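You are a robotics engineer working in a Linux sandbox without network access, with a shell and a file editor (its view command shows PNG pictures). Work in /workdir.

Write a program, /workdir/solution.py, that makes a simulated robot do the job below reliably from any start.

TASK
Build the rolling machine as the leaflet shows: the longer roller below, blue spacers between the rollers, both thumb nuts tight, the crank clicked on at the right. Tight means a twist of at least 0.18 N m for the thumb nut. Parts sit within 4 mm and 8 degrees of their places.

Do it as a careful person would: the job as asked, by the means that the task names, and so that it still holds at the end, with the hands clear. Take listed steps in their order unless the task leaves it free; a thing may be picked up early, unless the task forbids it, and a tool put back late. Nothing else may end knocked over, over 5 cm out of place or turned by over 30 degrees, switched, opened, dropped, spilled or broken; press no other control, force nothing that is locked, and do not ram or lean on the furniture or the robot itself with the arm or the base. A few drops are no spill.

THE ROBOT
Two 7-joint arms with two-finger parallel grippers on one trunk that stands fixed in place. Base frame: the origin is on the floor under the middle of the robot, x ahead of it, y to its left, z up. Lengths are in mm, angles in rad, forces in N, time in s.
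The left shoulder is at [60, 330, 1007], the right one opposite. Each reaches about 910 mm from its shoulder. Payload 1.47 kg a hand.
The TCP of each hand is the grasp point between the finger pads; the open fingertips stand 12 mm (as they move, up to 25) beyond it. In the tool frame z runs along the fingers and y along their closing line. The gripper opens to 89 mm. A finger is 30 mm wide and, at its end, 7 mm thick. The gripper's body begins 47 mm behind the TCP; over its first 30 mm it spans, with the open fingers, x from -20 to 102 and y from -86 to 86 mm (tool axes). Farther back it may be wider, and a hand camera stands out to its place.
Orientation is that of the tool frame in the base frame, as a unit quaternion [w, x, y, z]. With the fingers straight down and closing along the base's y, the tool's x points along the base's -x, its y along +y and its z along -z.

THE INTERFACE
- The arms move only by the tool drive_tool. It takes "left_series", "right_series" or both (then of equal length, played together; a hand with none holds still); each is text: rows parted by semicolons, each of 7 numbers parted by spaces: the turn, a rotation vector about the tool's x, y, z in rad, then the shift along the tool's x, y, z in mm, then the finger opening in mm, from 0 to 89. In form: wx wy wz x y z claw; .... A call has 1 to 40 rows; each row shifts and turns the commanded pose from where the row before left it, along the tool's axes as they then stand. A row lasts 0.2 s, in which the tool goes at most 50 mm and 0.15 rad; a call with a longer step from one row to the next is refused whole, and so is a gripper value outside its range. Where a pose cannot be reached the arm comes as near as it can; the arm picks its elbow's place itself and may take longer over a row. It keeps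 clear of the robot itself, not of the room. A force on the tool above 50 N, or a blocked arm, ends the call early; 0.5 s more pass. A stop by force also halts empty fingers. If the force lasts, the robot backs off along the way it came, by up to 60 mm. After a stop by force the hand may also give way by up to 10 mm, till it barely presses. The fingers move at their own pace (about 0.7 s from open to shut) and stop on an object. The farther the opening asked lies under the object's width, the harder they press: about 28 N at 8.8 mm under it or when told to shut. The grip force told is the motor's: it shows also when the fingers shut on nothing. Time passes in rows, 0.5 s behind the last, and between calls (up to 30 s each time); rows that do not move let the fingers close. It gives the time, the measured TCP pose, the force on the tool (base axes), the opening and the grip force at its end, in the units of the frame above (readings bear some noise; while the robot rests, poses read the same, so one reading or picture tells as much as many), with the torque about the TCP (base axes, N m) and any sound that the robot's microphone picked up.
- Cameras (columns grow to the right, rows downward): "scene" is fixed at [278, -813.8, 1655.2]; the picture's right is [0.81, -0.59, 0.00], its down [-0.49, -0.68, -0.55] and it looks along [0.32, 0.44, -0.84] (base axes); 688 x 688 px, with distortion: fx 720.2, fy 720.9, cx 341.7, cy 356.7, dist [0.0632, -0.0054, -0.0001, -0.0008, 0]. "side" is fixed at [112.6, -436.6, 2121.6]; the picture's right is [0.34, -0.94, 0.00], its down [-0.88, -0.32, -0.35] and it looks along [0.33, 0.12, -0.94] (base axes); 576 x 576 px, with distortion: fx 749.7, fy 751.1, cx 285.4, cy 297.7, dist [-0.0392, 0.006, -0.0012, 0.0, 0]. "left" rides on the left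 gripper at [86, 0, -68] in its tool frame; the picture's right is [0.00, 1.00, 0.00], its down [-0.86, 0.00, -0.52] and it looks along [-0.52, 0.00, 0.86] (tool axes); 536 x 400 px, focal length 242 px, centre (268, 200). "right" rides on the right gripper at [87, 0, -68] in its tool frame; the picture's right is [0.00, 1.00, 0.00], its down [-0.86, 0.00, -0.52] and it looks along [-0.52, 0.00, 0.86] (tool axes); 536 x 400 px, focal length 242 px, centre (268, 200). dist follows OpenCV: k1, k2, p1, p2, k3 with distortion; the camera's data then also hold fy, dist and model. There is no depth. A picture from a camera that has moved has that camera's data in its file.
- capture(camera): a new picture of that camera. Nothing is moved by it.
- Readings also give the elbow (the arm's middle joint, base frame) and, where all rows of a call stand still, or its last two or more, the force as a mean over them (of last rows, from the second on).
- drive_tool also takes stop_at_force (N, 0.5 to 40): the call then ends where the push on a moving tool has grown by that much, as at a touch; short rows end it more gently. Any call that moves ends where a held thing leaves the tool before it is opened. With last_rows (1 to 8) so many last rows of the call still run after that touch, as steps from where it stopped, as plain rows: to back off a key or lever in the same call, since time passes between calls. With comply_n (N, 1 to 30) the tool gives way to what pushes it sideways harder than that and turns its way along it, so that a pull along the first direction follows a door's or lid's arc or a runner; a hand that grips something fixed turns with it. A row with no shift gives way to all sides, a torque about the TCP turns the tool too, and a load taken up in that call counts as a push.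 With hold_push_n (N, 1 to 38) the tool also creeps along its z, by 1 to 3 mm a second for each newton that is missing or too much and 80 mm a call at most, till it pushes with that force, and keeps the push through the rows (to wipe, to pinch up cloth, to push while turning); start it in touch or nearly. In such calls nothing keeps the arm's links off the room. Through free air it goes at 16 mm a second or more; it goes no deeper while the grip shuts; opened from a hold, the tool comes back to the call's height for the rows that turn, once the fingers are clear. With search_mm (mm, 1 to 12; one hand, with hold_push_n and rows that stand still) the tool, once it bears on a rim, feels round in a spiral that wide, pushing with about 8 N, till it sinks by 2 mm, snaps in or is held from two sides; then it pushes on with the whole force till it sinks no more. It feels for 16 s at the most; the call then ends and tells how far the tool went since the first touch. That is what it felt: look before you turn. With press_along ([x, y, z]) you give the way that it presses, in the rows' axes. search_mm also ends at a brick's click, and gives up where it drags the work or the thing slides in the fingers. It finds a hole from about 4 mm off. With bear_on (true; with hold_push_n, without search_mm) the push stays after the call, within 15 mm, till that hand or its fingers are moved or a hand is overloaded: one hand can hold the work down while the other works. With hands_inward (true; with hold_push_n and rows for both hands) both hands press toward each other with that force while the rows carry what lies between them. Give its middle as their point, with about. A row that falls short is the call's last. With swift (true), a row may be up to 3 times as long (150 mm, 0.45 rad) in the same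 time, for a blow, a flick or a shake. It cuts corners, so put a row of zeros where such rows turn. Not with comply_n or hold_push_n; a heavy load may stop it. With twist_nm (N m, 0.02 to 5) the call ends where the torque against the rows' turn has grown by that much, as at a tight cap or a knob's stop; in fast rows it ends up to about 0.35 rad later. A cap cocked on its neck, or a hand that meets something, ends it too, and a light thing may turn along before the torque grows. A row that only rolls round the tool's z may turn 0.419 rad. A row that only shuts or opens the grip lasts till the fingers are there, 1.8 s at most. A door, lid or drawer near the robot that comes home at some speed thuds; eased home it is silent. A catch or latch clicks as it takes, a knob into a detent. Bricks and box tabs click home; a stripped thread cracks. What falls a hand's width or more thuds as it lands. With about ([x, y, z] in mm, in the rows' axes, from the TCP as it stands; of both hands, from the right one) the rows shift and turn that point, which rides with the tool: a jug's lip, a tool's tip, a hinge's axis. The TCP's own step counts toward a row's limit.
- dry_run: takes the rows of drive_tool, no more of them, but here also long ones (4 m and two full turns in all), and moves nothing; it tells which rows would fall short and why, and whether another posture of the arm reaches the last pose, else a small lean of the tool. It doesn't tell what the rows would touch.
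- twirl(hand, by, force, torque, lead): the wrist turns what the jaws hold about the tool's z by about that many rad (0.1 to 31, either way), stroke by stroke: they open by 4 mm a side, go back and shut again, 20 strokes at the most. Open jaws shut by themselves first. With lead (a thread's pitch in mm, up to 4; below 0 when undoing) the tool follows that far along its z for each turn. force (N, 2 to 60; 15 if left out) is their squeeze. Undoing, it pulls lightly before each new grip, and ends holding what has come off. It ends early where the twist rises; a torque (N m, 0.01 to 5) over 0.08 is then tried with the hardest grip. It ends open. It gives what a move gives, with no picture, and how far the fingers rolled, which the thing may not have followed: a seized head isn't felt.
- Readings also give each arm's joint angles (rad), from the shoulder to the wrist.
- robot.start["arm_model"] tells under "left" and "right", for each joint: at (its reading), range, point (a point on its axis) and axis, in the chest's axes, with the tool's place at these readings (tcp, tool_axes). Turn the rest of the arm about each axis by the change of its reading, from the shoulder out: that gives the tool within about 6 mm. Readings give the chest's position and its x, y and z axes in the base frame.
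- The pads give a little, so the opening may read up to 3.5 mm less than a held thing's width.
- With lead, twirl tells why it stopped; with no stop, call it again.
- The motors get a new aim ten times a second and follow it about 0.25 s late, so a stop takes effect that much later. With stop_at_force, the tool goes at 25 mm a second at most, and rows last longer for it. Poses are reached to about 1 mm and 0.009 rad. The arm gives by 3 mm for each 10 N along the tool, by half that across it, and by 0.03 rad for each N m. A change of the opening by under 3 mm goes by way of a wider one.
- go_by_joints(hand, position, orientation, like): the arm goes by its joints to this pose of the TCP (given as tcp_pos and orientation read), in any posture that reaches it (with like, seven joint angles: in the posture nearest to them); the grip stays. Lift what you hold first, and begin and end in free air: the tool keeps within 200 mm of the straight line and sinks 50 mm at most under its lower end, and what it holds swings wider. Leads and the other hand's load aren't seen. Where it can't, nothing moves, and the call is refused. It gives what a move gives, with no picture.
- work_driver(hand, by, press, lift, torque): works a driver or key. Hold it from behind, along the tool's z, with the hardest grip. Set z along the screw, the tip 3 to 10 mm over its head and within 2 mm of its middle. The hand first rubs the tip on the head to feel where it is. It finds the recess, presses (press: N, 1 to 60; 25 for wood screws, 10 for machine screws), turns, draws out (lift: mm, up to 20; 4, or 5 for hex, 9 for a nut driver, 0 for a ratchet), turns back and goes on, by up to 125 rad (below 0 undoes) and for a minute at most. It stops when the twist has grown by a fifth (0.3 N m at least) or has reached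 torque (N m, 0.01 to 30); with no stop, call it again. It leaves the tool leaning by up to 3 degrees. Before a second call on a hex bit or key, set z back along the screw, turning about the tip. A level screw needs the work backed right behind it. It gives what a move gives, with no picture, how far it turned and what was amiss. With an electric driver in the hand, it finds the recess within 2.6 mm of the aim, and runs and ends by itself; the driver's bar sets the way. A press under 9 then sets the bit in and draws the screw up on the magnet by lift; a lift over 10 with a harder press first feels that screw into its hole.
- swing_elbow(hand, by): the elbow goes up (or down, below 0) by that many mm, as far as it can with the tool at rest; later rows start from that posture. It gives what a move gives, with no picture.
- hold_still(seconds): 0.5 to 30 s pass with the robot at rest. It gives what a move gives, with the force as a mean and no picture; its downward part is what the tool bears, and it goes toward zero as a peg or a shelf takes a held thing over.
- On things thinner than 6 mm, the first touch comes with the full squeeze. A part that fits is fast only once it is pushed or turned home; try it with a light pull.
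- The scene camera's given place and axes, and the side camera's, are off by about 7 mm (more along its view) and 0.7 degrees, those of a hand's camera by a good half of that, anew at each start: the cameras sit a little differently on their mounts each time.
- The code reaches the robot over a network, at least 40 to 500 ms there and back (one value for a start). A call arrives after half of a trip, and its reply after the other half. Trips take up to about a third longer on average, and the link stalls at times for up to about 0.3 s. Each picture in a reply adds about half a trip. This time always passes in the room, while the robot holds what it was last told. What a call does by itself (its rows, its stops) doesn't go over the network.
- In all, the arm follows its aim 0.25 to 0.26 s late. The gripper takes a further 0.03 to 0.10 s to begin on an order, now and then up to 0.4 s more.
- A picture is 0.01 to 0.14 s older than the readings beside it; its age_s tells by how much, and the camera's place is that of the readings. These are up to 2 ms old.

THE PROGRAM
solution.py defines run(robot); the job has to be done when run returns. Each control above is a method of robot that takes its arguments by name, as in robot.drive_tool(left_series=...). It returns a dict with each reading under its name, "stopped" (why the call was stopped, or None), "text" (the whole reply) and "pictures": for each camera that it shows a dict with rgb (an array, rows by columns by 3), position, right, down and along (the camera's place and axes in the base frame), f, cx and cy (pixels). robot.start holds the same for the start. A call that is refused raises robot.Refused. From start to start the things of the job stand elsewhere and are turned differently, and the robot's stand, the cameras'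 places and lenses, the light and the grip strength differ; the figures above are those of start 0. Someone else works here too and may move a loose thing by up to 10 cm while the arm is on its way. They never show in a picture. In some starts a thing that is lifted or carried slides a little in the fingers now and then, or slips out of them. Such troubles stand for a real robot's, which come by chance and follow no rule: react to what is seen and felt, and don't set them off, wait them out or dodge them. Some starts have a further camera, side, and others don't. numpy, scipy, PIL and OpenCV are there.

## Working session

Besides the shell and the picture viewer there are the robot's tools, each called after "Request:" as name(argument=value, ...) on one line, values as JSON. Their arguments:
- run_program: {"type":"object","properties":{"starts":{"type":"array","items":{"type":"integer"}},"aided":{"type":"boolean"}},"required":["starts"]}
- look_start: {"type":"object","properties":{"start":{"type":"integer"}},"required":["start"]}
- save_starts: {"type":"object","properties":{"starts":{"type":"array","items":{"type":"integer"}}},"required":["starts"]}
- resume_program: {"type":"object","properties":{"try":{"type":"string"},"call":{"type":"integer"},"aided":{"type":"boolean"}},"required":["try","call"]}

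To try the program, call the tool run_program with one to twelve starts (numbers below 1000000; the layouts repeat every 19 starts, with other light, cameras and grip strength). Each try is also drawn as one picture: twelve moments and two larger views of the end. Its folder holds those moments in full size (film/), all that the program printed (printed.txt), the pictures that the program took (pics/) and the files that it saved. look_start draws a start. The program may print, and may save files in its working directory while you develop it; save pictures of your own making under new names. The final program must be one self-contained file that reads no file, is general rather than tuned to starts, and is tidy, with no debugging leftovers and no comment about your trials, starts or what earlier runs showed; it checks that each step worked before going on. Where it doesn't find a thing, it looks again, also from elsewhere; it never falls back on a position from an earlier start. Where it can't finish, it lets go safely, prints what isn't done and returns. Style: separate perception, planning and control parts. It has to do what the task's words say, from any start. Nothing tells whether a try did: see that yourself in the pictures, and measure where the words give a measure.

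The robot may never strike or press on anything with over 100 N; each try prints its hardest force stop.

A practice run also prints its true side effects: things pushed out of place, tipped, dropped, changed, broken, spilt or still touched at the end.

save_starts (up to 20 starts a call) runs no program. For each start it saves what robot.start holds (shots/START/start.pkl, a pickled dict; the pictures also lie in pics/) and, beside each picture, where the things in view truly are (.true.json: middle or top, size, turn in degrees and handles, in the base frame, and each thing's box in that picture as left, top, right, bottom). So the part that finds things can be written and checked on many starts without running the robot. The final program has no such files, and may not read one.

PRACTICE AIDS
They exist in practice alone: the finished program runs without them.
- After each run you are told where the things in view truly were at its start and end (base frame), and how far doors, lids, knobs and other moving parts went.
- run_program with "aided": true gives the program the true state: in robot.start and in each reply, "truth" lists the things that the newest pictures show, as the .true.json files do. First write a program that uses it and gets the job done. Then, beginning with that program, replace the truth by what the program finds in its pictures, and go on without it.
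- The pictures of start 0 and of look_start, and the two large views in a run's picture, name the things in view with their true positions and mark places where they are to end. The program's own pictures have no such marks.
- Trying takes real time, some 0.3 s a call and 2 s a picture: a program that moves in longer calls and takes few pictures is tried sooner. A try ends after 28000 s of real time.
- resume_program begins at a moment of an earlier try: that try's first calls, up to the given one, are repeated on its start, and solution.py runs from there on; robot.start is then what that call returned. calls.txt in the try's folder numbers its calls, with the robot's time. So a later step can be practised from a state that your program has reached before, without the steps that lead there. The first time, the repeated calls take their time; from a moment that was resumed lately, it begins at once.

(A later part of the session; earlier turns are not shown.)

```bash
cd /workdir && wc -l src/*.py && cat src/10_geometry.py && cat src/20_perception.py
```

```text
  190 src/10_geometry.py
  522 src/20_perception.py
  236 src/30_planning.py
  138 src/40_control.py
  310 src/50_job.py
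 1396 total
"""Builds the rolling machine of the leaflet with the right arm.

The file has five parts: geometry (poses and the shapes of the kit), perception
(fitting those shapes to pictures), planning (grips that are in reach and clear),
control (guarded moves) and the job (the leaflet's steps, each with its check).
Lengths are in mm; angles are in degrees unless a name or comment says rad.
"""
import functools
import itertools
from dataclasses import dataclass, field

import cv2
import numpy as np
from scipy.spatial import ConvexHull, KDTree
from scipy.spatial.transform import Rotation, Slerp

# =============================================================================
# Geometry
# =============================================================================
X, Y, Z = np.eye(3)


def turn(axis, degrees):
    return Rotation.from_rotvec(np.radians(degrees) * np.asarray(axis, float)).as_matrix()


def pose(position=(0, 0, 0), rotation=None):
    matrix = np.eye(4)
    matrix[:3, 3] = position
    if rotation is not None:
        matrix[:3, :3] = rotation
    return matrix


def inverse(matrix):
    return pose(-matrix[:3, :3].T @ matrix[:3, 3], matrix[:3, :3].T)


def apply(matrix, points):
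    return np.asarray(points, float) @ matrix[:3, :3].T + matrix[:3, 3]


def shifted(matrix, shift):
    """The pose, moved along the axes that it is given in."""
    return pose(shift) @ matrix


def nudged(matrix, step):
    """The pose, moved along and turned (rad) about its own axes."""
    return matrix @ pose(step[:3], Rotation.from_rotvec(step[3:6]).as_matrix())


def rotation_vector(matrix):
    return Rotation.from_matrix(matrix[:3, :3]).as_rotvec()


def difference(a, b):
    """Distance and angle between two poses."""
    return np.linalg.norm(a[:3, 3] - b[:3, 3]), np.degrees(np.linalg.norm(rotation_vector(inverse(a) @ b)))


def heading(vector):
    return np.degrees(np.arctan2(vector[1], vector[0]))


def hand_axes(side, tilt=0.0):
    """Fingers down with the camera towards heading `side`; a positive tilt lifts the camera."""
    return turn(Z, side) @ turn(Y, -tilt) @ np.diag([1.0, -1.0, -1.0])


def box(low, high, bevel=0.0):
    low, high = np.array(low, float), np.array(high, float)
    signs = np.array(list(itertools.product((-1, 1), repeat=3)))
    half = np.abs(high - low) / 2
    insets = bevel * (1 - np.eye(3)) if bevel else [0]
    return np.concatenate([(low + high) / 2 + signs * (half - inset) for inset in insets])


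def rod(axis, radius, start, end, bevel=0.6, at=(0, 0, 0)):
    """A cylinder along axis number `axis`."""
    angles = np.linspace(0, 2 * np.pi, 36, endpoint=False)
    rings = ((radius - bevel, start), (radius, start + bevel), (radius, end - bevel), (radius - bevel, end))
    points = [np.c_[r * np.cos(angles), r * np.sin(angles), np.full(len(angles), a)] for r, a in rings]
    return np.roll(np.concatenate(points), axis + 1, axis=1) + at


def placed(shape, matrix):
    """A shape is a list of convex solids, each given by its corners."""
    return [apply(matrix, solid) for solid in shape]


# The frame's axes: x away from the robot, y along the rollers to the left, z up from the table.
POST_Y, POST_TOP, STUD_X, STUD_TOP = 83.2, 125.3, 19.5, 147.0
PIN_X, PIN_TOP, LEDGE_TOP = -53.0, 91.0, 77.0
LOWER_AXIS, UPPER_AXIS, BRIDGE_SEAT = 70.0, 100.0, 126.5
STUB_ROOT, STUB_END = 98.0, 112.0
LEFT, RIGHT = 1, -1


def frame_shape():
    solids = [box((-60, -100, 0), (54.8, 100, 7), 0.5)]
    for y in (POST_Y, -POST_Y):
        solids.append(box((-25.9, y - 7, 0), (25.9, y + 7, 61), 0.5))
        solids.append(box((-72, y - 5, 65.7), (-24, y + 5, LEDGE_TOP), 0.5))
        solids += [box((s * 8.6, y - 7, 0), (s * 25.9, y + 7, POST_TOP), 0.6) for s in (-1, 1)]
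    return solids


def slider_shape(height):
    return [box((-7.9, -6.9, 0), (7.9, 6.9, height), 0.8), box((-11.9, -2.3, 0), (11.9, 2.3, height), 0.8)]


FRAME = frame_shape()
STUDS = [rod(2, 3, POST_TOP, STUD_TOP, at=(s * STUD_X, s * POST_Y, 0)) for s in (LEFT, RIGHT)]
PINS = [rod(2, 3, LEDGE_TOP, PIN_TOP, at=(PIN_X, s * POST_Y, 0)) for s in (LEFT, RIGHT)]
ROLLER_BODY = rod(1, 14, -75, 75, 1.0)
CRANK_THROW = 45.0
SHAPES = {
    "drive roller": [ROLLER_BODY, rod(1, 8, -STUB_ROOT, 93, 1.0), rod(1, 5, -STUB_END, 0, 1.0)],
    "plain roller": [ROLLER_BODY, rod(1, 8, -93, 93, 1.0)],
    "bridge plate": [box((-28, -95, 0), (28, 95, 8), 0.3)],
    "feed plate": [box((-23, -95, 0), (23, 95, 4), 0.3)] + [box((-23, s * 63.5, 0), (23, s * 69.5, 16), 0.5) for s in (-1, 1)],
    "spacer": slider_shape(14),
    "pressure block": slider_shape(18),
    "thumb nut": [rod(2, 13.4, 3, 14, 0.8), rod(2, 7, 0, 4, 0.5)],
    "crank": [rod(2, 11, 0, 18, 1.0), box((0, -6.7, 0), (CRANK_THROW, 6.7, 6), 0.5),
              rod(2, 6.7, 0, 6, at=(CRANK_THROW, 0, 0)), rod(2, 8, 6, 42, 2.3, at=(CRANK_THROW, 0, 0))],
}

LONG_PARTS = ("drive roller", "plain roller", "bridge plate", "feed plate")
SLIDERS = ("spacer", "pressure block")


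def seat(kind, end):
    """The part's place in the frame's axes; `end` tells the post, where there are two of a kind."""
    if kind == "crank":
        return pose((0, -STUB_ROOT, LOWER_AXIS), np.array([-Z, X, -Y]).T)
    return pose({"drive roller": (0, 0, LOWER_AXIS), "plain roller": (0, 0, UPPER_AXIS),
                 "spacer": (0, end * POST_Y, LOWER_AXIS + 8), "pressure block": (0, end * POST_Y, UPPER_AXIS + 8),
                 "bridge plate": (0, 0, BRIDGE_SEAT), "thumb nut": (end * STUD_X, end * POST_Y, BRIDGE_SEAT + 8),
                 "feed plate": (PIN_X, 0, LEDGE_TOP)}[kind])


def symmetries(kind):
    """Turns about its z that leave the part as it was."""
    turns = {"drive roller": [0], "crank": [0], "thumb nut": range(0, 360, 30)}.get(kind, (0, 180))
    return [pose(rotation=turn(Z, angle)) for angle in turns]


def surface_points(solids, spacing):
    """Points spread over the faces of the solids."""
    points = list(solids)
    for solid in solids:
        for a, b, c in solid[ConvexHull(solid).simplices]:
            steps = int(max(np.linalg.norm(b - a), np.linalg.norm(c - a), np.linalg.norm(c - b)) / spacing) + 1
            u, v = np.array([(i, j) for i in range(steps + 1) for j in range(steps + 1 - i)]).T / steps
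            points.append(a + np.outer(u, b - a) + np.outer(v, c - a))
    points = np.concatenate(points)
    return points[np.unique(np.round(points / (0.6 * spacing)), axis=0, return_index=True)[1]]


@functools.cache
def shape_points(kind):
    return surface_points(FRAME + STUDS + PINS if kind == "frame" else SHAPES[kind], 4.0)


PALM = box((-46, -56, -260), (46, 56, -72))
CAMERA_BODY = box((50, -24, -112), (106, 24, -54))
CAMERA_IN_TOOL = np.array([87.0, 0.0, -68.0])
OPEN = 89.0


def fingertip(opening):
    """How far the fingertips stand beyond the TCP; the fingers swing on 55 mm links."""
    return np.sqrt(55.0 ** 2 - (35.5 - (OPEN - opening) / 2) ** 2) - 30.0


def gripper_shape(opening):
    """The two fingers and their links, in tool axes."""
    tip, y = fingertip(opening), opening / 2
    solids = []
    for s in (-1, 1):
        solids.append(box((-15.5, s * y, tip - 45), (15.5, s * (y + 7), tip)))
        solids.append(box((-11, s * (y + 4), tip - 48), (11, s * (y + 13), tip - 10)))
        solids.append(np.r_[box((-19, s * (y + 3), tip - 54), (19, s * (y + 20), tip - 37)),
                            box((-19, s * (y + 17), tip - 70), (19, s * (y + 35), tip - 54)),
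                            box((-19, s * 8, -92), (19, s * 48, -80))])
    return solids


# =============================================================================
# Perception
# =============================================================================
def chroma(colours):
    """Log red/green and log blue/green: these don't change with brightness."""
    logs = np.log(colours + 5.0)
    return np.stack([logs[..., 0] - logs[..., 1], logs[..., 2] - logs[..., 1]], axis=-1)


def ramp(value, zero, one):
    return np.clip((value - zero) / (one - zero), 0, 1)


@dataclass
class Lens:
    """What is learnt of the hand camera: its offset on the mount, and the table's hue in it."""
    mount: np.ndarray = field(default_factory=lambda: np.zeros(6))
    table_hue: np.ndarray = field(default_factory=lambda: np.zeros(2))


TABLE_GUESS = 740.0
PALM_IN_VIEW = box((30, -50, -75), (45, 50, -53))
MATERIALS = {"frame": "red", "bridge plate": "red", "spacer": "blue", "pressure block": "brass", "crank": "grey",
             "thumb nut": "black", "drive roller": "grey", "plain roller": "grey", "feed plate": "grey"}


class View:
    """One picture of the hand camera, with the tool's pose and what the hand hides in it."""

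    def __init__(self, picture, tool, opening, lens):
        self.image = picture["rgb"].astype(np.float32)
        self.size = np.array(self.image.shape[1::-1])
        u, _, v = np.linalg.svd(np.array([picture["right"], picture["down"], picture["along"]], float).T)
        self.given = pose(picture["position"], u @ v)
        self.focal = picture["f"]
        self.centre = np.array([picture["cx"], picture["cy"]]) - 0.5
        self.tool, self.lens = tool, lens
        self.hand = placed([*gripper_shape(opening), PALM_IN_VIEW], tool)
        self._smooth = cv2.GaussianBlur(self.image, (0, 0), 0.8)
        self._maps = {}
        on_table = self.likeness("table") > 0.5
        self.table_light = np.median(self._smooth[on_table, 1]) if np.count_nonzero(on_table) > 2000 else 120.0

    @property
    def camera(self):
        return nudged(self.given, self.lens.mount)

    def project(self, points, camera=None):
        local = apply(inverse(self.camera if camera is None else camera), points)
        return local[..., :2] / np.maximum(local[..., 2:], 4.0) * self.focal + self.centre

    def on_level(self, pixel, z):
        """The point at height z that the pixel shows."""
        camera = self.camera
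        ray = camera[:3, :3] @ np.append((np.asarray(pixel) - self.centre) / self.focal, 1)
        return camera[:3, 3] + ray * (z - camera[2, 3]) / min(ray[2], -1e-3)

    def scale_at(self, point):
        """Pixels per mm."""
        return self.focal / max(apply(inverse(self.camera), point)[2], 20.0)

    def shows(self, point, margin=0):
        pixel = self.project(point)
        ahead = apply(inverse(self.camera), point)[2] > 20
        return ahead and np.all(pixel > margin) and np.all(pixel < self.size - 1 - margin)

    def silhouette(self, solids, grow=0):
        mask = np.zeros(self.image.shape[:2], np.uint8)
        for solid in solids:
            hull = cv2.convexHull(self.project(solid).astype(np.float32))
            cv2.fillConvexPoly(mask, np.int32(np.round(hull * 8)), 1, shift=3)
        if grow:
            mask = cv2.dilate(mask, cv2.getStructuringElement(cv2.MORPH_ELLIPSE, (2 * grow + 1,) * 2))
        return mask > 0

    def likeness_of(self, colours, material):
        """From 0 to 1: how much the colours look like the material."""
        hue = chroma(colours) - self.lens.table_hue
        red, blue, light = hue[..., 0], hue[..., 1], colours[..., 1]
        if material == "table":
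            return ramp(np.abs(red), 0.09, 0.04) * ramp(np.abs(blue), 0.14, 0.07) * ramp(light, 25, 45)
        if material == "red":
            return ramp(red + 1.2 * np.minimum(blue, 0), 0.2, 0.5) * ramp(red, 0.3, 0.6)
        if material == "blue":
            return ramp(blue - red, 0.15, 0.55)
        if material == "brass":
            return np.maximum(ramp(-blue - 1.1 * np.abs(red), 0.04, 0.25), ramp(light, 205, 230))
        light = light / self.table_light
        neutral = ramp(red + 0.5 * blue, 0.04, 0.12) * ramp(red, -0.05, 0.03)
        if material == "black":
            neutral = neutral * ramp(light, 0.95, 0.7)
        return np.maximum(neutral, ramp(light, 0.5, 0.33)) * ramp(np.abs(red - blue), 0.6, 0.35)

    def likeness(self, material):
        if material not in self._maps:
            self._maps[material] = self.likeness_of(self._smooth, material).astype(np.float32)
        return self._maps[material]


def learn_table_hue(image):
    """The table is the greenest of the large, lit areas."""
    colours = cv2.GaussianBlur(np.float32(image), (0, 0), 2).reshape(-1, 3)
    hues = chroma(colours[colours[:, 1] > np.percentile(colours[:, 1], 45)])
    return np.median(hues[hues[:, 0] < np.percentile(hues[:, 0], 55)], axis=0)


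def outline(view, solids, covers=(), spacing=2.5):
    """Points on the outline of the solids, with their pixels and outward normals in the picture."""
    camera = view.camera
    hulls = []
    for solid in [*solids, *covers]:
        pixels = view.project(solid, camera)
        order = cv2.convexHull(pixels.astype(np.float32), returnPoints=False).ravel()
        sides = np.roll(pixels[order], -1, axis=0) - pixels[order]
        lengths = np.maximum(np.linalg.norm(sides, axis=1), 1e-9)
        hulls.append((solid[order], pixels[order], lengths, np.c_[sides[:, 1], -sides[:, 0]] / lengths[:, None]))
    found = []
    for number, (corners, _, lengths, normals) in enumerate(hulls[:len(solids)]):
        depths = apply(inverse(camera), corners)[:, 2]
        if depths.min() < 15:
            continue
        run = np.r_[0, np.cumsum(lengths)]
        stations = np.arange(spacing / 2, run[-1], spacing)
        side = np.searchsorted(run, stations) - 1
        after = (side + 1) % len(corners)
        share = (stations - run[side]) / lengths[side]
        share = share / depths[after] / (share / depths[after] + (1 - share) / depths[side])
        points = corners[side] + (corners[after] - corners[side]) * share[:, None]
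        pixels, normals = view.project(points, camera), normals[side]
        keep = np.all((pixels > 4) & (pixels < view.size - 5), axis=1)
        for other, (_, starts, _, faces) in enumerate(hulls):
            if other != number:
                margin = -0.3 if other < len(solids) else 2.0
                limits = (starts * faces).sum(axis=1)
                keep &= (pixels @ faces.T - limits).max(axis=1) > margin
                keep &= ((pixels + 2.5 * normals) @ faces.T - limits).max(axis=1) > 0.5
        found.append((points[keep], pixels[keep], normals[keep]))
    return [np.concatenate(column) for column in zip(*found)] if found else [np.zeros((0, n)) for n in (3, 2, 2)]


def find_edges(view, pixels, normals, reach, material):
    """Where the material ends along each normal (px from the given pixel), and how clearly (0 to 1)."""
    steps = np.arange(-reach - 3, reach + 3.01, 0.5)
    grid = (pixels[:, None] + normals[:, None] * steps[None, :, None]).astype(np.float32)
    colours = cv2.remap(view.image, grid[..., 0], grid[..., 1], cv2.INTER_LINEAR, borderMode=cv2.BORDER_REPLICATE)
    windows = np.lib.stride_tricks.sliding_window_view(colours, 13, axis=1)
    inner, outer = windows[..., 1:4].mean(axis=-1), windows[..., 9:12].mean(axis=-1)
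< truncated lines 345-416 >
...iew.hand, *covers], 2)]
              for view in views if view.shows(np.concatenate(solids).mean(axis=0))]
    values = np.concatenate(values) if values else []
    return float(np.mean(values)) if len(values) >= 12 else None


class TopMap:
    """A rectangle of the table on which the views are laid out, as seen from above."""
    CELL = 2.0

    def __init__(self, low, high):
        self.origin = np.array(low[:2], float)
        self.cells = tuple(int(n) for n in (np.array(high[:2]) - self.origin) / self.CELL)

    def points(self, z):
        flat = self.origin + np.moveaxis(np.indices(self.cells), 0, -1) * self.CELL
        return np.dstack([flat, np.full(self.cells, z)])

    def cell(self, points):
        cells = np.clip(np.int32((np.asarray(points)[..., :2] - self.origin) / self.CELL), 0, np.array(self.cells) - 1)
        return cells[..., 0], cells[..., 1]

    def layers(self, views, material, z, covers=()):
        """Each view's likeness to the material at height z, NaN where it doesn't show the cell."""
        points = self.points(z)
        layers = []
        for view in views:
            values = np.where(view.silhouette([*view.hand, *covers], 4), np.nan, view.likeness(material))
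            pixels = view.project(points).astype(np.float32)
            layers.append(cv2.remap(values, pixels[..., 0], pixels[..., 1], cv2.INTER_LINEAR, borderValue=np.nan))
        return np.array(layers)

    def agreed(self, views, material, z, covers=()):
        """High where the views that show a cell agree on the material."""
        layers = self.layers(views, material, z, covers)
        mean = np.nansum(layers, axis=0) / np.maximum(np.isfinite(layers).sum(axis=0), 1)
        return np.float32(mean + np.nan_to_num(np.fmin.reduce(layers))) / 2

    def footprint(self, shape, yaw, radius):
        mask = np.zeros((2 * radius + 1,) * 2, np.uint8)
        for solid in placed(shape, pose(rotation=turn(Z, yaw))):
            hull = cv2.convexHull((solid[:, 1::-1] / self.CELL + radius).astype(np.float32))
            hull -= 0.2 * np.sign(hull - hull.mean(axis=0))
            cv2.fillConvexPoly(mask, np.int32(np.round(hull * 8)), 1, shift=3)
        return mask

    def matches(self, values, shape, yaws, count, allowed=True):
        """The best of the allowed places for the shape's footprint, as (score, x, y, yaw)."""
        radius = int(max(np.linalg.norm(solid[:, :2], axis=1).max() for solid in shape) / self.CELL) + 5
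        best, best_yaw = np.full(values.shape, -1.0), np.zeros(values.shape)
        for yaw in yaws:
            inside = self.footprint(shape, yaw, radius)
            ring = cv2.dilate(inside, np.ones((7, 7), np.uint8)) - inside
            score = cv2.filter2D(values, -1, np.float32(inside / inside.sum() - ring / ring.sum()),
                                 borderType=cv2.BORDER_CONSTANT)
            best_yaw[score > best] = yaw
            best = np.maximum(best, np.where(allowed, score, -1.0))
        found = []
        for _ in range(count):
            cell = np.unravel_index(best.argmax(), best.shape)
            found.append((best[cell], *(self.origin + self.CELL * np.array(cell)), best_yaw[cell]))
            taken = np.zeros(np.add(best.shape, 2 * radius), np.uint8)
            window = tuple(slice(k, k + 2 * radius + 1) for k in cell)
            taken[window] = self.footprint(shape, best_yaw[cell], radius)
            best[cv2.dilate(taken, np.ones((7, 7), np.uint8))[radius:-radius, radius:-radius] > 0] = -1.0
        return found


WORKSPACE = TopMap((200, -820), (950, 140))


def find_frame(views):
    """The frame's rough pose, found by its base plate."""
    fits = []
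    for _, x, y, yaw in WORKSPACE.matches(WORKSPACE.agreed(views, "red", TABLE_GUESS + 7), FRAME[:1], range(-28, 29, 4), 2):
        fits.append(fit_outline(views, FRAME, "red", pose((x, y, TABLE_GUESS), turn(Z, yaw)), (20, 20, 10, 0, 0, 5), 15))
    return max(fits, key=lambda fit: fit.support)


def find_leaflet(views, frame):
    """The leaflet's stand as a wedge, found by the edge at which the table ends behind the frame."""
    area = TopMap(frame[:3, 3] + (60, -330, 0), frame[:3, 3] + (400, 330, 0))
    layers = area.layers(views, "table", frame[2, 3], placed(FRAME, frame))
    hidden = np.uint8(np.nan_to_num(np.fmax.reduce(layers)) < 0.3)
    hidden = cv2.morphologyEx(hidden, cv2.MORPH_OPEN, np.ones((15, 15), np.uint8))
    columns = np.arange(area.cells[1])
    depth = np.cumprod(hidden[::-1], axis=0).sum(axis=0)
    edge = area.origin + area.CELL * np.c_[area.cells[0] - depth, columns]
    behind = np.abs(edge[:, 1] - frame[1, 3]) < 50
    slope, offset = np.polyfit(edge[behind, 1], edge[behind, 0], 1)
    on_line = edge[np.abs(edge[:, 0] - offset - slope * edge[:, 1]) < 12, 1]
    low, high = on_line.min() - 10, on_line.max() + 10
    corners = [(offset + slope * y + back, y, frame[2, 3] + up) for y in (low, high) for back, up in ((0, 0), (155, 275), (300, 0))]
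    return np.array(corners)


@dataclass(eq=False)
class Part:
    kind: str
    pose: np.ndarray
    support: float = 1.0

    @property
    def solids(self):
        return placed(SHAPES[self.kind], self.pose)

    @property
    def middle(self):
        return np.concatenate(self.solids).mean(axis=0)


def refit(views, part, covers, reach=4.0, rise=0.5):
    """The part's pose once more, as it rests: free to slide and turn, and to be `rise` higher or lower."""
    upright = pose(part.pose[:3, 3])
    shape = placed(SHAPES[part.kind], inverse(upright) @ part.pose)
    yaw = 0 if part.kind == "thumb nut" else 15
    fit = fit_outline(views, shape, MATERIALS[part.kind], upright, (reach, reach, rise, 0, 0, yaw), reach, covers)
    return Part(part.kind, fit.pose @ inverse(upright) @ part.pose, fit.support if fit.points > 15 else 0.0)


def clearest(views, solids, covers, count=4):
    """The views that show the solids largest and least hidden."""
    def worth(view):
        mask = view.silhouette(solids)
        free = np.count_nonzero(mask & ~view.silhouette([*view.hand, *covers], 2)) / max(np.count_nonzero(mask), 1)
        framed = np.mean([view.shows(point, 5) for point in corners[::max(len(corners) // 12, 1)]])
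        return (free * framed) ** 4 * view.scale_at(corners[0])

    corners = np.concatenate(solids)
    ranked = sorted(((worth(view), number) for number, view in enumerate(views) if view.shows(corners.mean(axis=0))))
    return [views[number] for value, number in ranked[::-1][:count] if value > 0.01]


def tell_roller(views, roller, covers):
    """The roller under its right name and the right way round, told by how far its ends reach."""
    votes = np.nansum(WORKSPACE.layers(views, "grey", roller.pose[2, 3], covers) - 0.6, axis=0) - 0.05

    def score(part):
        cells = np.argwhere(WORKSPACE.footprint(SHAPES[part.kind], heading(part.pose[:, 0]), 60)) - 59.5
        return votes[WORKSPACE.cell(part.pose[:2, 3] + cells * WORKSPACE.CELL)].sum()

    return max((Part(kind, roller.pose @ pose((0, shift, 0), turn(Z, yaw))) for shift in range(-24, 25, 2)
                for kind, yaw in (("plain roller", 0), ("drive roller", 0), ("drive roller", 180))), key=score)


def find_long_parts(views, kind, table, allowed, covers):
    """Rollers and plates are found by their footprints."""
    sought = "plain roller" if "roller" in kind else kind
    rest = pose((0, 0, table + (22 if "roller" in kind else 20)))
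    shape = placed(SHAPES[sought], rest)
    values = WORKSPACE.agreed(views, MATERIALS[kind], shape[0][:, 2].mean(), covers)
    found = []
    for score, x, y, yaw in WORKSPACE.matches(values, shape, range(0, 180, 3), 4, allowed):
        part = Part(sought, pose((x, y, 0), turn(Z, yaw)) @ rest)
        chosen = clearest(views, part.solids, covers) if score > 0.35 else []
        if chosen:
            part = refit(chosen, part, covers, 6.0)
            if "roller" in kind:
                part = refit(chosen, tell_roller(chosen, part, covers), covers)
            part.support *= likeness_within(chosen, part.solids, MATERIALS[kind], covers) or 0
            found.append(part)
    return [part for part in found if part.kind == kind]


def centre_of(mask):
    moments = cv2.moments(np.uint8(mask), True)
    return np.array([moments["m10"], moments["m01"]]) / max(moments["m00"], 1)


def match_blob(view, kind, place):
    """Ways in which the part may lie at the place, as (overlap with the blob in the picture, part)."""
    labels = cv2.connectedComponents(np.uint8(view.likeness(MATERIALS[kind]) > 0.5))[1]
    touched = labels[view.silhouette([box(place + (-6, -6, 3), place + (6, 6, 9))])]
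    if not touched.any():
        return []
    blob = labels == np.bincount(touched[touched > 0]).argmax()
    middle = view.on_level(centre_of(blob), place[2] + 8)
    ways = []
    for lie, yaws in LIES[kind]:
        for yaw in yaws:
            part = Part(kind, pose(place, turn(Z, yaw)) @ lie)
            part.pose = shifted(part.pose, middle - view.on_level(centre_of(view.silhouette(part.solids)), place[2] + 8))
            mask = view.silhouette(part.solids)
            ways.append((np.count_nonzero(mask & blob) / np.count_nonzero(mask | blob), part))
    return sorted(ways, key=lambda way: -way[0])


def find_bare_table(views, table, covers):
    """Two maps: where the bare table is seen, and what lies within the table's edges."""
    seen = np.nan_to_num(np.fmax.reduce(WORKSPACE.layers(views, "table", table, covers))) > 0.5
    _, labels, sizes, _ = cv2.connectedComponentsWithStats(cv2.morphologyEx(np.uint8(seen), cv2.MORPH_OPEN, np.ones((5, 5))))
    bare = np.uint8(labels == 1 + sizes[1:, cv2.CC_STAT_AREA].argmax())
    return bare, cv2.fillConvexPoly(np.zeros_like(bare), cv2.convexHull(cv2.findNonZero(bare)), 1)


def find_small_parts(views, kind, table, bare, within, covers):
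    """Small parts are blobs of their material with some bare table round them."""
    values = WORKSPACE.agreed(views, MATERIALS[kind], table + 6, covers) * cv2.erode(within, np.ones((7, 7)))
    values = cv2.blur(values, (7, 7)) * ramp(cv2.blur(np.float32(bare | 1 - within), (45, 45)), 0.35, 0.5)
    found = []
    for _ in range(10):
        cell = np.unravel_index(values.argmax(), values.shape)
        if values[cell] < 0.35:
            break
        cv2.circle(values, (int(cell[1]), int(cell[0])), 12, 0, -1)
        place = WORKSPACE.points(table)[cell]
        chosen = clearest(views, [box(place - (15, 15, 0), place + 15)], covers)
        ways = sorted((way for view in chosen[:3] for way in match_blob(view, kind, place)[:2]), key=lambda way: -way[0])
        tries = [(overlap, refit(chosen, part, covers)) for overlap, part in ways[:3] if overlap > 0.45]
        if tries:
            overlap, part = max(tries, key=lambda entry: entry[0] * entry[1].support)
            part.support *= overlap ** 0.5
            found.append(part)
    return found


def overlap(part, other):
    """Whether two parts claim the same place."""
    points = apply(part.pose, shape_points(part.kind))[::5]
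    gaps = KDTree(apply(other.pose, shape_points(other.kind))).query(points)[0]
    return np.mean(gaps < 5) > 0.25


def fit_held(view, part):
    """The held part (given in tool axes) as the view shows it; it may have slid on the pads."""
    shape = placed(SHAPES[part.kind], pose(rotation=part.pose[:3, :3]))
    guess = view.tool @ pose(part.pose[:3, 3])
    near, far = (fit_outline([view], shape, MATERIALS[part.kind], guess, spread, reach)
                 for spread, reach in (((1.5, 1, 1, 1, 2, 1), 3), ((5, 1, 5, 1, 8, 1), 9)))
    fit = far if far.support > near.support + 0.1 else near
    note("  in hand", near.points, near.support, inverse(guess) @ near.pose, far.support, inverse(guess) @ far.pose)
    return Part(part.kind, inverse(view.tool) @ fit.pose @ pose(rotation=part.pose[:3, :3]), fit.support)


def in_front(view, part, solids):
    """Those of the solids that hide some of the part."""
    eye = view.camera[:3, 3]
    rays = apply(part.pose, shape_points(part.kind))[::3] - eye
    hiding = []
    for solid in solids:
        faces = ConvexHull(solid).equations
        slopes = rays @ faces[:, :3].T
        shares = -(faces[:, :3] @ eye + faces[:, 3]) / np.where(slopes == 0, 1e-9, slopes)
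        enter, leave = np.where(slopes < 0, shares, 0).max(axis=1), np.where(slopes >= 0, shares, 2).min(axis=1)
        if np.any((enter < leave) & (enter < 0.985)):
            hiding.append(solid)
    return hiding


def presence(view, part, others):
    """From 0 to 1: how well the view shows the part's material where the part is to be."""
    return likeness_within([view], part.solids, MATERIALS[part.kind], in_front(view, part, others)) or 0.0


LIES = {"spacer": [(pose(), range(0, 180, 15))], "pressure block": [(pose(), range(0, 180, 15))],
        "thumb nut": [(pose(), [0])], "crank": [(pose((-21, 0, 0)), range(0, 360, 12))]}


@dataclass
class Scene:
    """What is known of the table and the things on it."""
    frame: np.ndarray
    leaflet: list = field(default_factory=list)
    loose: list = field(default_factory=list)
    built: list = field(default_factory=list)
    room: np.ndarray = None     # for each cell of the workspace: how far it is from the table's edge

    @property
    def table(self):
        return self.frame[2, 3]

    @property
    def machine(self):
        return [*placed(FRAME + STUDS + PINS, self.frame), *(solid for part in self.built for solid in part.solids)]

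    @property
    def covers(self):
        """The solids that may hide a loose part; the base plate is too low for that."""
        return self.machine[1:] + self.leaflet

    def obstacles(self, without=None):
        """Points on all things."""
        points = [apply(part.pose, shape_points(part.kind)) for part in self.loose + self.built if part is not without]
        points += [surface_points(self.leaflet, 12.0)] if self.leaflet else []
        return np.concatenate([apply(self.frame, shape_points("frame")), *points])

    def update(self, views, kinds):
        """Finds the loose parts of these kinds anew, and lists the best seen first."""
        covers = self.covers
        bare, within = find_bare_table(views, self.table, covers)
        self.room = cv2.distanceTransform(within, cv2.DIST_L2, 3) * WORKSPACE.CELL
        off_frame = np.any(np.abs(apply(inverse(self.frame), WORKSPACE.points(0))[..., :2]) > (60, 100), axis=-1)
        found = []
        for kind in kinds:
            if kind in LONG_PARTS:
                found += find_long_parts(views, kind, self.table, off_frame & (self.room > 25), covers)
            else:
                found += find_small_parts(views, kind, self.table, bare, within, covers)
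        self.loose = []
        for part in sorted(found, key=lambda part: -part.support):
            if part.support > 0.3 and not any(overlap(part, other) for other in self.loose):
                self.loose.append(part)
```

```bash
cd /workdir && cat src/30_planning.py
```

```text
# =============================================================================
# Planning
# =============================================================================
class Kinematics:
    """The arm's joint angles for a tool pose, in the posture with the elbow up."""
    USUAL = np.array([0.0, -0.3, 0.0, 1.9, 0.0, 1.0, 0.0])

    def __init__(self, start, name):
        model = start["arm_model"][name]
        chest = np.array(start["chest position"])
        self.at, self.limits = np.array(model["at"]), np.array(model["range"])
        self.axes = np.array(model["axis"]) / np.linalg.norm(model["axis"], axis=1)[:, None]
        self.points = np.array(model["point"]) + chest
        self.tool = pose(model["tcp"] + chest, Rotation.from_matrix(np.array(model["tool_axes"]).T).as_matrix())

    def forward(self, angles):
        """The tool's pose and its Jacobian, with lengths in units of 300 mm."""
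        chain, axes, points = np.eye(4), [], []
        turns = Rotation.from_rotvec(self.axes * (angles - self.at)[:, None]).as_matrix()
        for axis, point, rotation in zip(self.axes, self.points, turns):
            axes.append(chain[:3, :3] @ axis)
            points.append(apply(chain, point))
            chain = chain @ pose(point - rotation @ point, rotation)
        tool = chain @ self.tool
        return tool, np.r_[np.cross(axes, tool[:3, 3] - np.array(points)).T / 300, np.array(axes).T]

    def bearing(self, tool):
        return heading(apply(tool, (0, 0, -250)) - self.points[0])

    def side(self, tool, roll=0.0):
        """The camera's heading, counted on from the arm's as the wrist, at about `roll` rad, has turned it."""
        expected = self.bearing(tool) - np.degrees(roll)
        return expected + (heading(tool[:3, 1]) + 90 - expected + 180) % 360 - 180

    def solve(self, tool, margin=0.1):
        """Joint angles that keep clear of the limits and of a stretched elbow; None where there are none."""
        bearing = self.bearing(tool)
        usual = self.USUAL + np.radians([bearing, 0, 0, 0, 0, 0, bearing - self.side(tool)])
        low, high = self.limits[:, 0] + margin, self.limits[:, 1] - margin
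        low[3] = 0.72
        angles = usual.copy()
        for step in range(40):
            reached, jacobian = self.forward(angles)
            error = np.r_[(tool[:3, 3] - reached[:3, 3]) / 300, rotation_vector(tool @ inverse(reached))]
            if step > 10 and np.abs(error).max() < 0.003:
                return angles
            drift = 0.4 * (usual - angles) * [0, 0, 1, 0, 0, 0, 0] if step < 10 else np.zeros(7)
            change = drift + jacobian.T @ np.linalg.solve(jacobian @ jacobian.T + 0.003 * np.eye(6), error - jacobian @ drift)
            angles = np.clip(angles + change / max(1, np.abs(change).max() / 0.4), low, high)
        return None


def hand_shape(opening):
    return [*gripper_shape(opening), PALM, CAMERA_BODY]


@functools.cache
def hand_points(opening):
    return surface_points(hand_shape(opening), 12.0)


@functools.cache
def hand_faces(opening):
    return [ConvexHull(solid).equations for solid in hand_shape(opening)]


def clearance(tool, opening, obstacles):
    """The least gap between the hand and the obstacles' points."""
    local = apply(inverse(tool), obstacles)
    local = local[np.all(np.abs(local - (30, 0, -110)) < (100, 110, 170), axis=1)]
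    gaps = [(local @ faces[:, :3].T + faces[:, 3]).max(axis=1).min() for faces in hand_faces(opening) if len(local)]
    return min(gaps, default=25.0)


def route(scene, start, goal, sides, body, via=()):
    """Poses from over the start to over the goal, on which the points of `body` pass well above all things.

    `sides` are the camera's headings at both ends; `via` are places on the table to pass over.
    """
    obstacles = scene.obstacles()
    relief = np.full(WORKSPACE.cells, scene.table + 45, np.float32)
    np.maximum.at(relief, WORKSPACE.cell(obstacles), obstacles[:, 2])
    relief = cv2.dilate(relief, cv2.getStructuringElement(cv2.MORPH_ELLIPSE, (21, 21))) + 18

    corners = np.array([point[:2] for point in (start[:3, 3], *via, goal[:3, 3])])
    run = np.r_[0, np.cumsum(np.linalg.norm(np.diff(corners, axis=0), axis=1) + 1e-6)]
    leans = Rotation.from_matrix([turn(Z, -side) @ tool[:3, :3] for side, tool in zip(sides, (start, goal))])
    angle = np.hypot(sides[1] - sides[0], np.degrees((leans[0].inv() * leans[1]).magnitude()))
    shares = np.linspace(0, 1, int(max(run[-1] / 33, angle / 7.5)) + 2)
    path = [pose([*(np.interp(share * run[-1], run, axis) for axis in corners.T), 0],
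                 turn(Z, np.interp(share, (0, 1), sides)) @ Slerp((0, 1), leans)(share).as_matrix()) for share in shares]

    heights = np.array([(relief[WORKSPACE.cell(points)] - points[:, 2]).max() for points in (apply(tool, body) for tool in path)])
    heights[[0, -1]] = np.maximum(heights[[0, -1]], (start[2, 3], goal[2, 3]))
    for first, last in itertools.combinations(range(len(path)), 2):
        heights[first:last + 1] = np.maximum(heights[first:last + 1], np.linspace(*heights[[first, last]], last - first + 1))
    return [shifted(tool, height * Z) for tool, height in zip(path, heights)]


def way_in(kind):
    """Shifts from its seat, in the frame's axes, at which the part is looked at, brought on, lined up and let go."""
    level = seat(kind, 0)[2, 3]
    if kind == "crank":
        return np.outer([STUB_END - STUB_ROOT + 12, STUB_END - STUB_ROOT + 4, 0], -Y)
    if kind == "feed plate":
        return np.array([(-12, 0, STUD_TOP + 8 - level), (-12, 0, PIN_TOP + 8 - level), (0, 0, PIN_TOP + 8 - level), (0, 0, 0)])
    if kind in SLIDERS:
        return np.outer(POST_TOP - level + np.array([24, 2, 8.5 - SHAPES[kind][0][:, 2].max()]), Z)
    over = (POST_TOP + 17 if "roller" in kind else STUD_TOP + 3) - level
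    return np.outer([over + 8, over, 0], Z)


@dataclass(eq=False)
class Grip:
    tool: np.ndarray    # the tool's pose in the part's axes
    width: float
    opening: float      # on the way to the part
    cost: float = 0.0

    @property
    def release(self):
        """The opening for letting go."""
        return self.width + 6


def grip_at(point, depth, side, tilt, width, opening, cost=0.0, aside=0.0):
    """A grip that has the part's `point` `depth` behind the shut fingertips and `aside` towards the camera."""
    tool = pose(point, hand_axes(side, tilt)) @ pose((-aside, 0, depth - fingertip(width)))
    return Grip(tool, width, opening, cost)


def fitting_grips(kind):
    """Grips in which the part can be put into the machine."""
    if "roller" in kind:
        return [grip_at((0, 0, 0), 7, side, 15, 28, 46) for side in (90, -90)]
    if kind == "bridge plate":
        return [grip_at((0, 0, 4), depth, side, tilt, 56, 74, cost) for side in (90, -90)
                for depth, tilt, cost in ((9, 0, 0), (9, 15, 1), (9, 30, 2), (3, 0, 2))]
    if kind == "feed plate":
        return [grip_at((0, y, 16), 10.5 - tilt / 5, side, tilt, 6, 20, abs(tilt - 10) / 10, -tilt / 4)
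                for y in (66.5, -66.5) for side in (0, 180) for tilt in (0, 10, 20)]
    if kind == "thumb nut":
        return [grip_at((0, 0, 14), 11, side, 0, 27.5, 44) for side in range(0, 360, 30)]
    if kind == "crank":
        return [grip_at((0, 0, 12.5), 6, 0, 45, 22, 40, aside=-7)]
    return [grip_at((0, 0, SHAPES[kind][0][:, 2].max()), 7.5, side, 0, 14, 30) for side in (0, 180)]


@functools.cache
def carrying_grips(kind):
    """Grips that will do for laying a small part somewhere else."""
    if kind in LONG_PARTS:
        return []
    if kind in SLIDERS:
        holds = [(0, 2, side, 24 if side % 180 else 14) for side in range(0, 360, 90)]
    elif kind == "crank":
        holds = [(*hold, side, width) for side in range(0, 360, 30) for *hold, width in ((0, 3, 22), (CRANK_THROW, 22, 16))]
    else:
        holds = [(0, 2, side, 27.5) for side in range(0, 360, 30)]
    grips = []
    for (x, lowest, side, width), tilt in itertools.product(holds, (0, 15, -15, 30, 45)):
        aside = np.clip(-tilt / 5, -7, 7)
        level = lowest + (15.5 - abs(aside)) * np.sin(np.radians(abs(tilt)))
        grips.append(grip_at((x, 0, level), 0, side, tilt, width, width + 16, abs(tilt) / 15 + x / 30, aside))
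    return [grip for grip in grips if clearance(grip.tool, grip.opening, shape_points(kind)) > 3]


LOOK_HEIGHTS = (70, 30)


def taking_cost(kinematics, obstacles, table, place, grip):
    """How awkward it is to come down on a part at the place with this grip; infinite where it can't be done."""
    tools = [shifted(place @ grip.tool, height * Z) for height in (0, 15, *LOOK_HEIGHTS)]
    fingers, body = (np.concatenate(placed(shape, tools[0]))[:, 2].min() - table
                     for shape in (gripper_shape(grip.width), [PALM, CAMERA_BODY]))
    if fingers < 0 or body < 8:
        return np.inf
    gap = min(clearance(tool, grip.opening, obstacles) for tool in tools)
    if gap < 1.5:
        return np.inf
    postures = [kinematics.solve(tool) for tool in (tools[0], tools[2])]
    if any(angles is None for angles in postures):
        return np.inf
    return grip.cost + 0.3 * abs(postures[0][6]) + 0.5 * abs(postures[0][4]) + (12 - min(gap, 12)) / 4


def near(points, place, radius):
    return points[np.linalg.norm(points[:, :2] - place[:2, 3], axis=1) < radius]


def plan_fitting(kinematics, scene, part, end):
    """The best grip, and the part's seat in the frame's axes as it suits that grip; None if there is none."""
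    obstacles = scene.obstacles(part)
    round_part, round_frame = near(obstacles, part.pose, 300), near(obstacles, scene.frame, 300)
    takings = [(taking_cost(kinematics, round_part, scene.table, part.pose, grip), grip) for grip in fitting_grips(part.kind)]
    options = []
    for cost, grip in sorted(takings, key=lambda taking: taking[0]):
        for symmetry in symmetries(part.kind):
            target = seat(part.kind, end) @ symmetry
            tools = [scene.frame @ shifted(target, shift) @ grip.tool for shift in way_in(part.kind)]
            roll = abs(np.radians(kinematics.bearing(tools[-1]) - kinematics.side(tools[-1])))
            if np.isfinite(cost) and roll < 2.6:
                options.append((cost + roll, grip, target, tools))
    for _, grip, target, tools in sorted(options, key=lambda option: option[0]):
        if all(kinematics.solve(tool) is not None and clearance(tool, grip.release, round_frame) > 0 for tool in tools):
            return grip, target
    return None


def plan_moving(kinematics, scene, part):
    """A grip and a bare spot to lay the part on, so that it can be taken for fitting; None if there is none."""
    obstacles = scene.obstacles(part)

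    def cost(place, grip):
        return taking_cost(kinematics, near(obstacles, place, 300), scene.table, place, grip)

    grips = sorted(((cost(part.pose, grip), grip) for grip in carrying_grips(part.kind)), key=lambda option: option[0])
    spots = apply(scene.frame, [(x, y, 0) for y in (-250, -290, -210, -330) for x in (-20, -70, 30, -120)])
    for spot in spots[scene.room[WORKSPACE.cell(spots)] > 60]:
        places = [pose(spot, turn(Z, yaw)) for yaw in range(0, 360, 30)]
        places = [place for place in places if not any(len(near(obstacles, place @ pose(solid.mean(axis=0)), 35))
                                                       for solid in SHAPES[part.kind])]
        places = [(min(cost(place, grip) for grip in fitting_grips(part.kind)[:4]), place) for place in places]
        options = [(first + cost(place, grip) + last, grip, place)
                   for first, grip in grips[:4] for last, place in places if np.isfinite(first + last)]
        best = min(options, key=lambda option: option[0], default=[np.inf])
        if np.isfinite(best[0]):
            return best[1:]
    return None


def camera_pose(position, side, tilt):
    """The tool pose that brings the camera to the position."""
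    return pose(position, hand_axes(side, tilt)) @ pose(-CAMERA_IN_TOOL)
```

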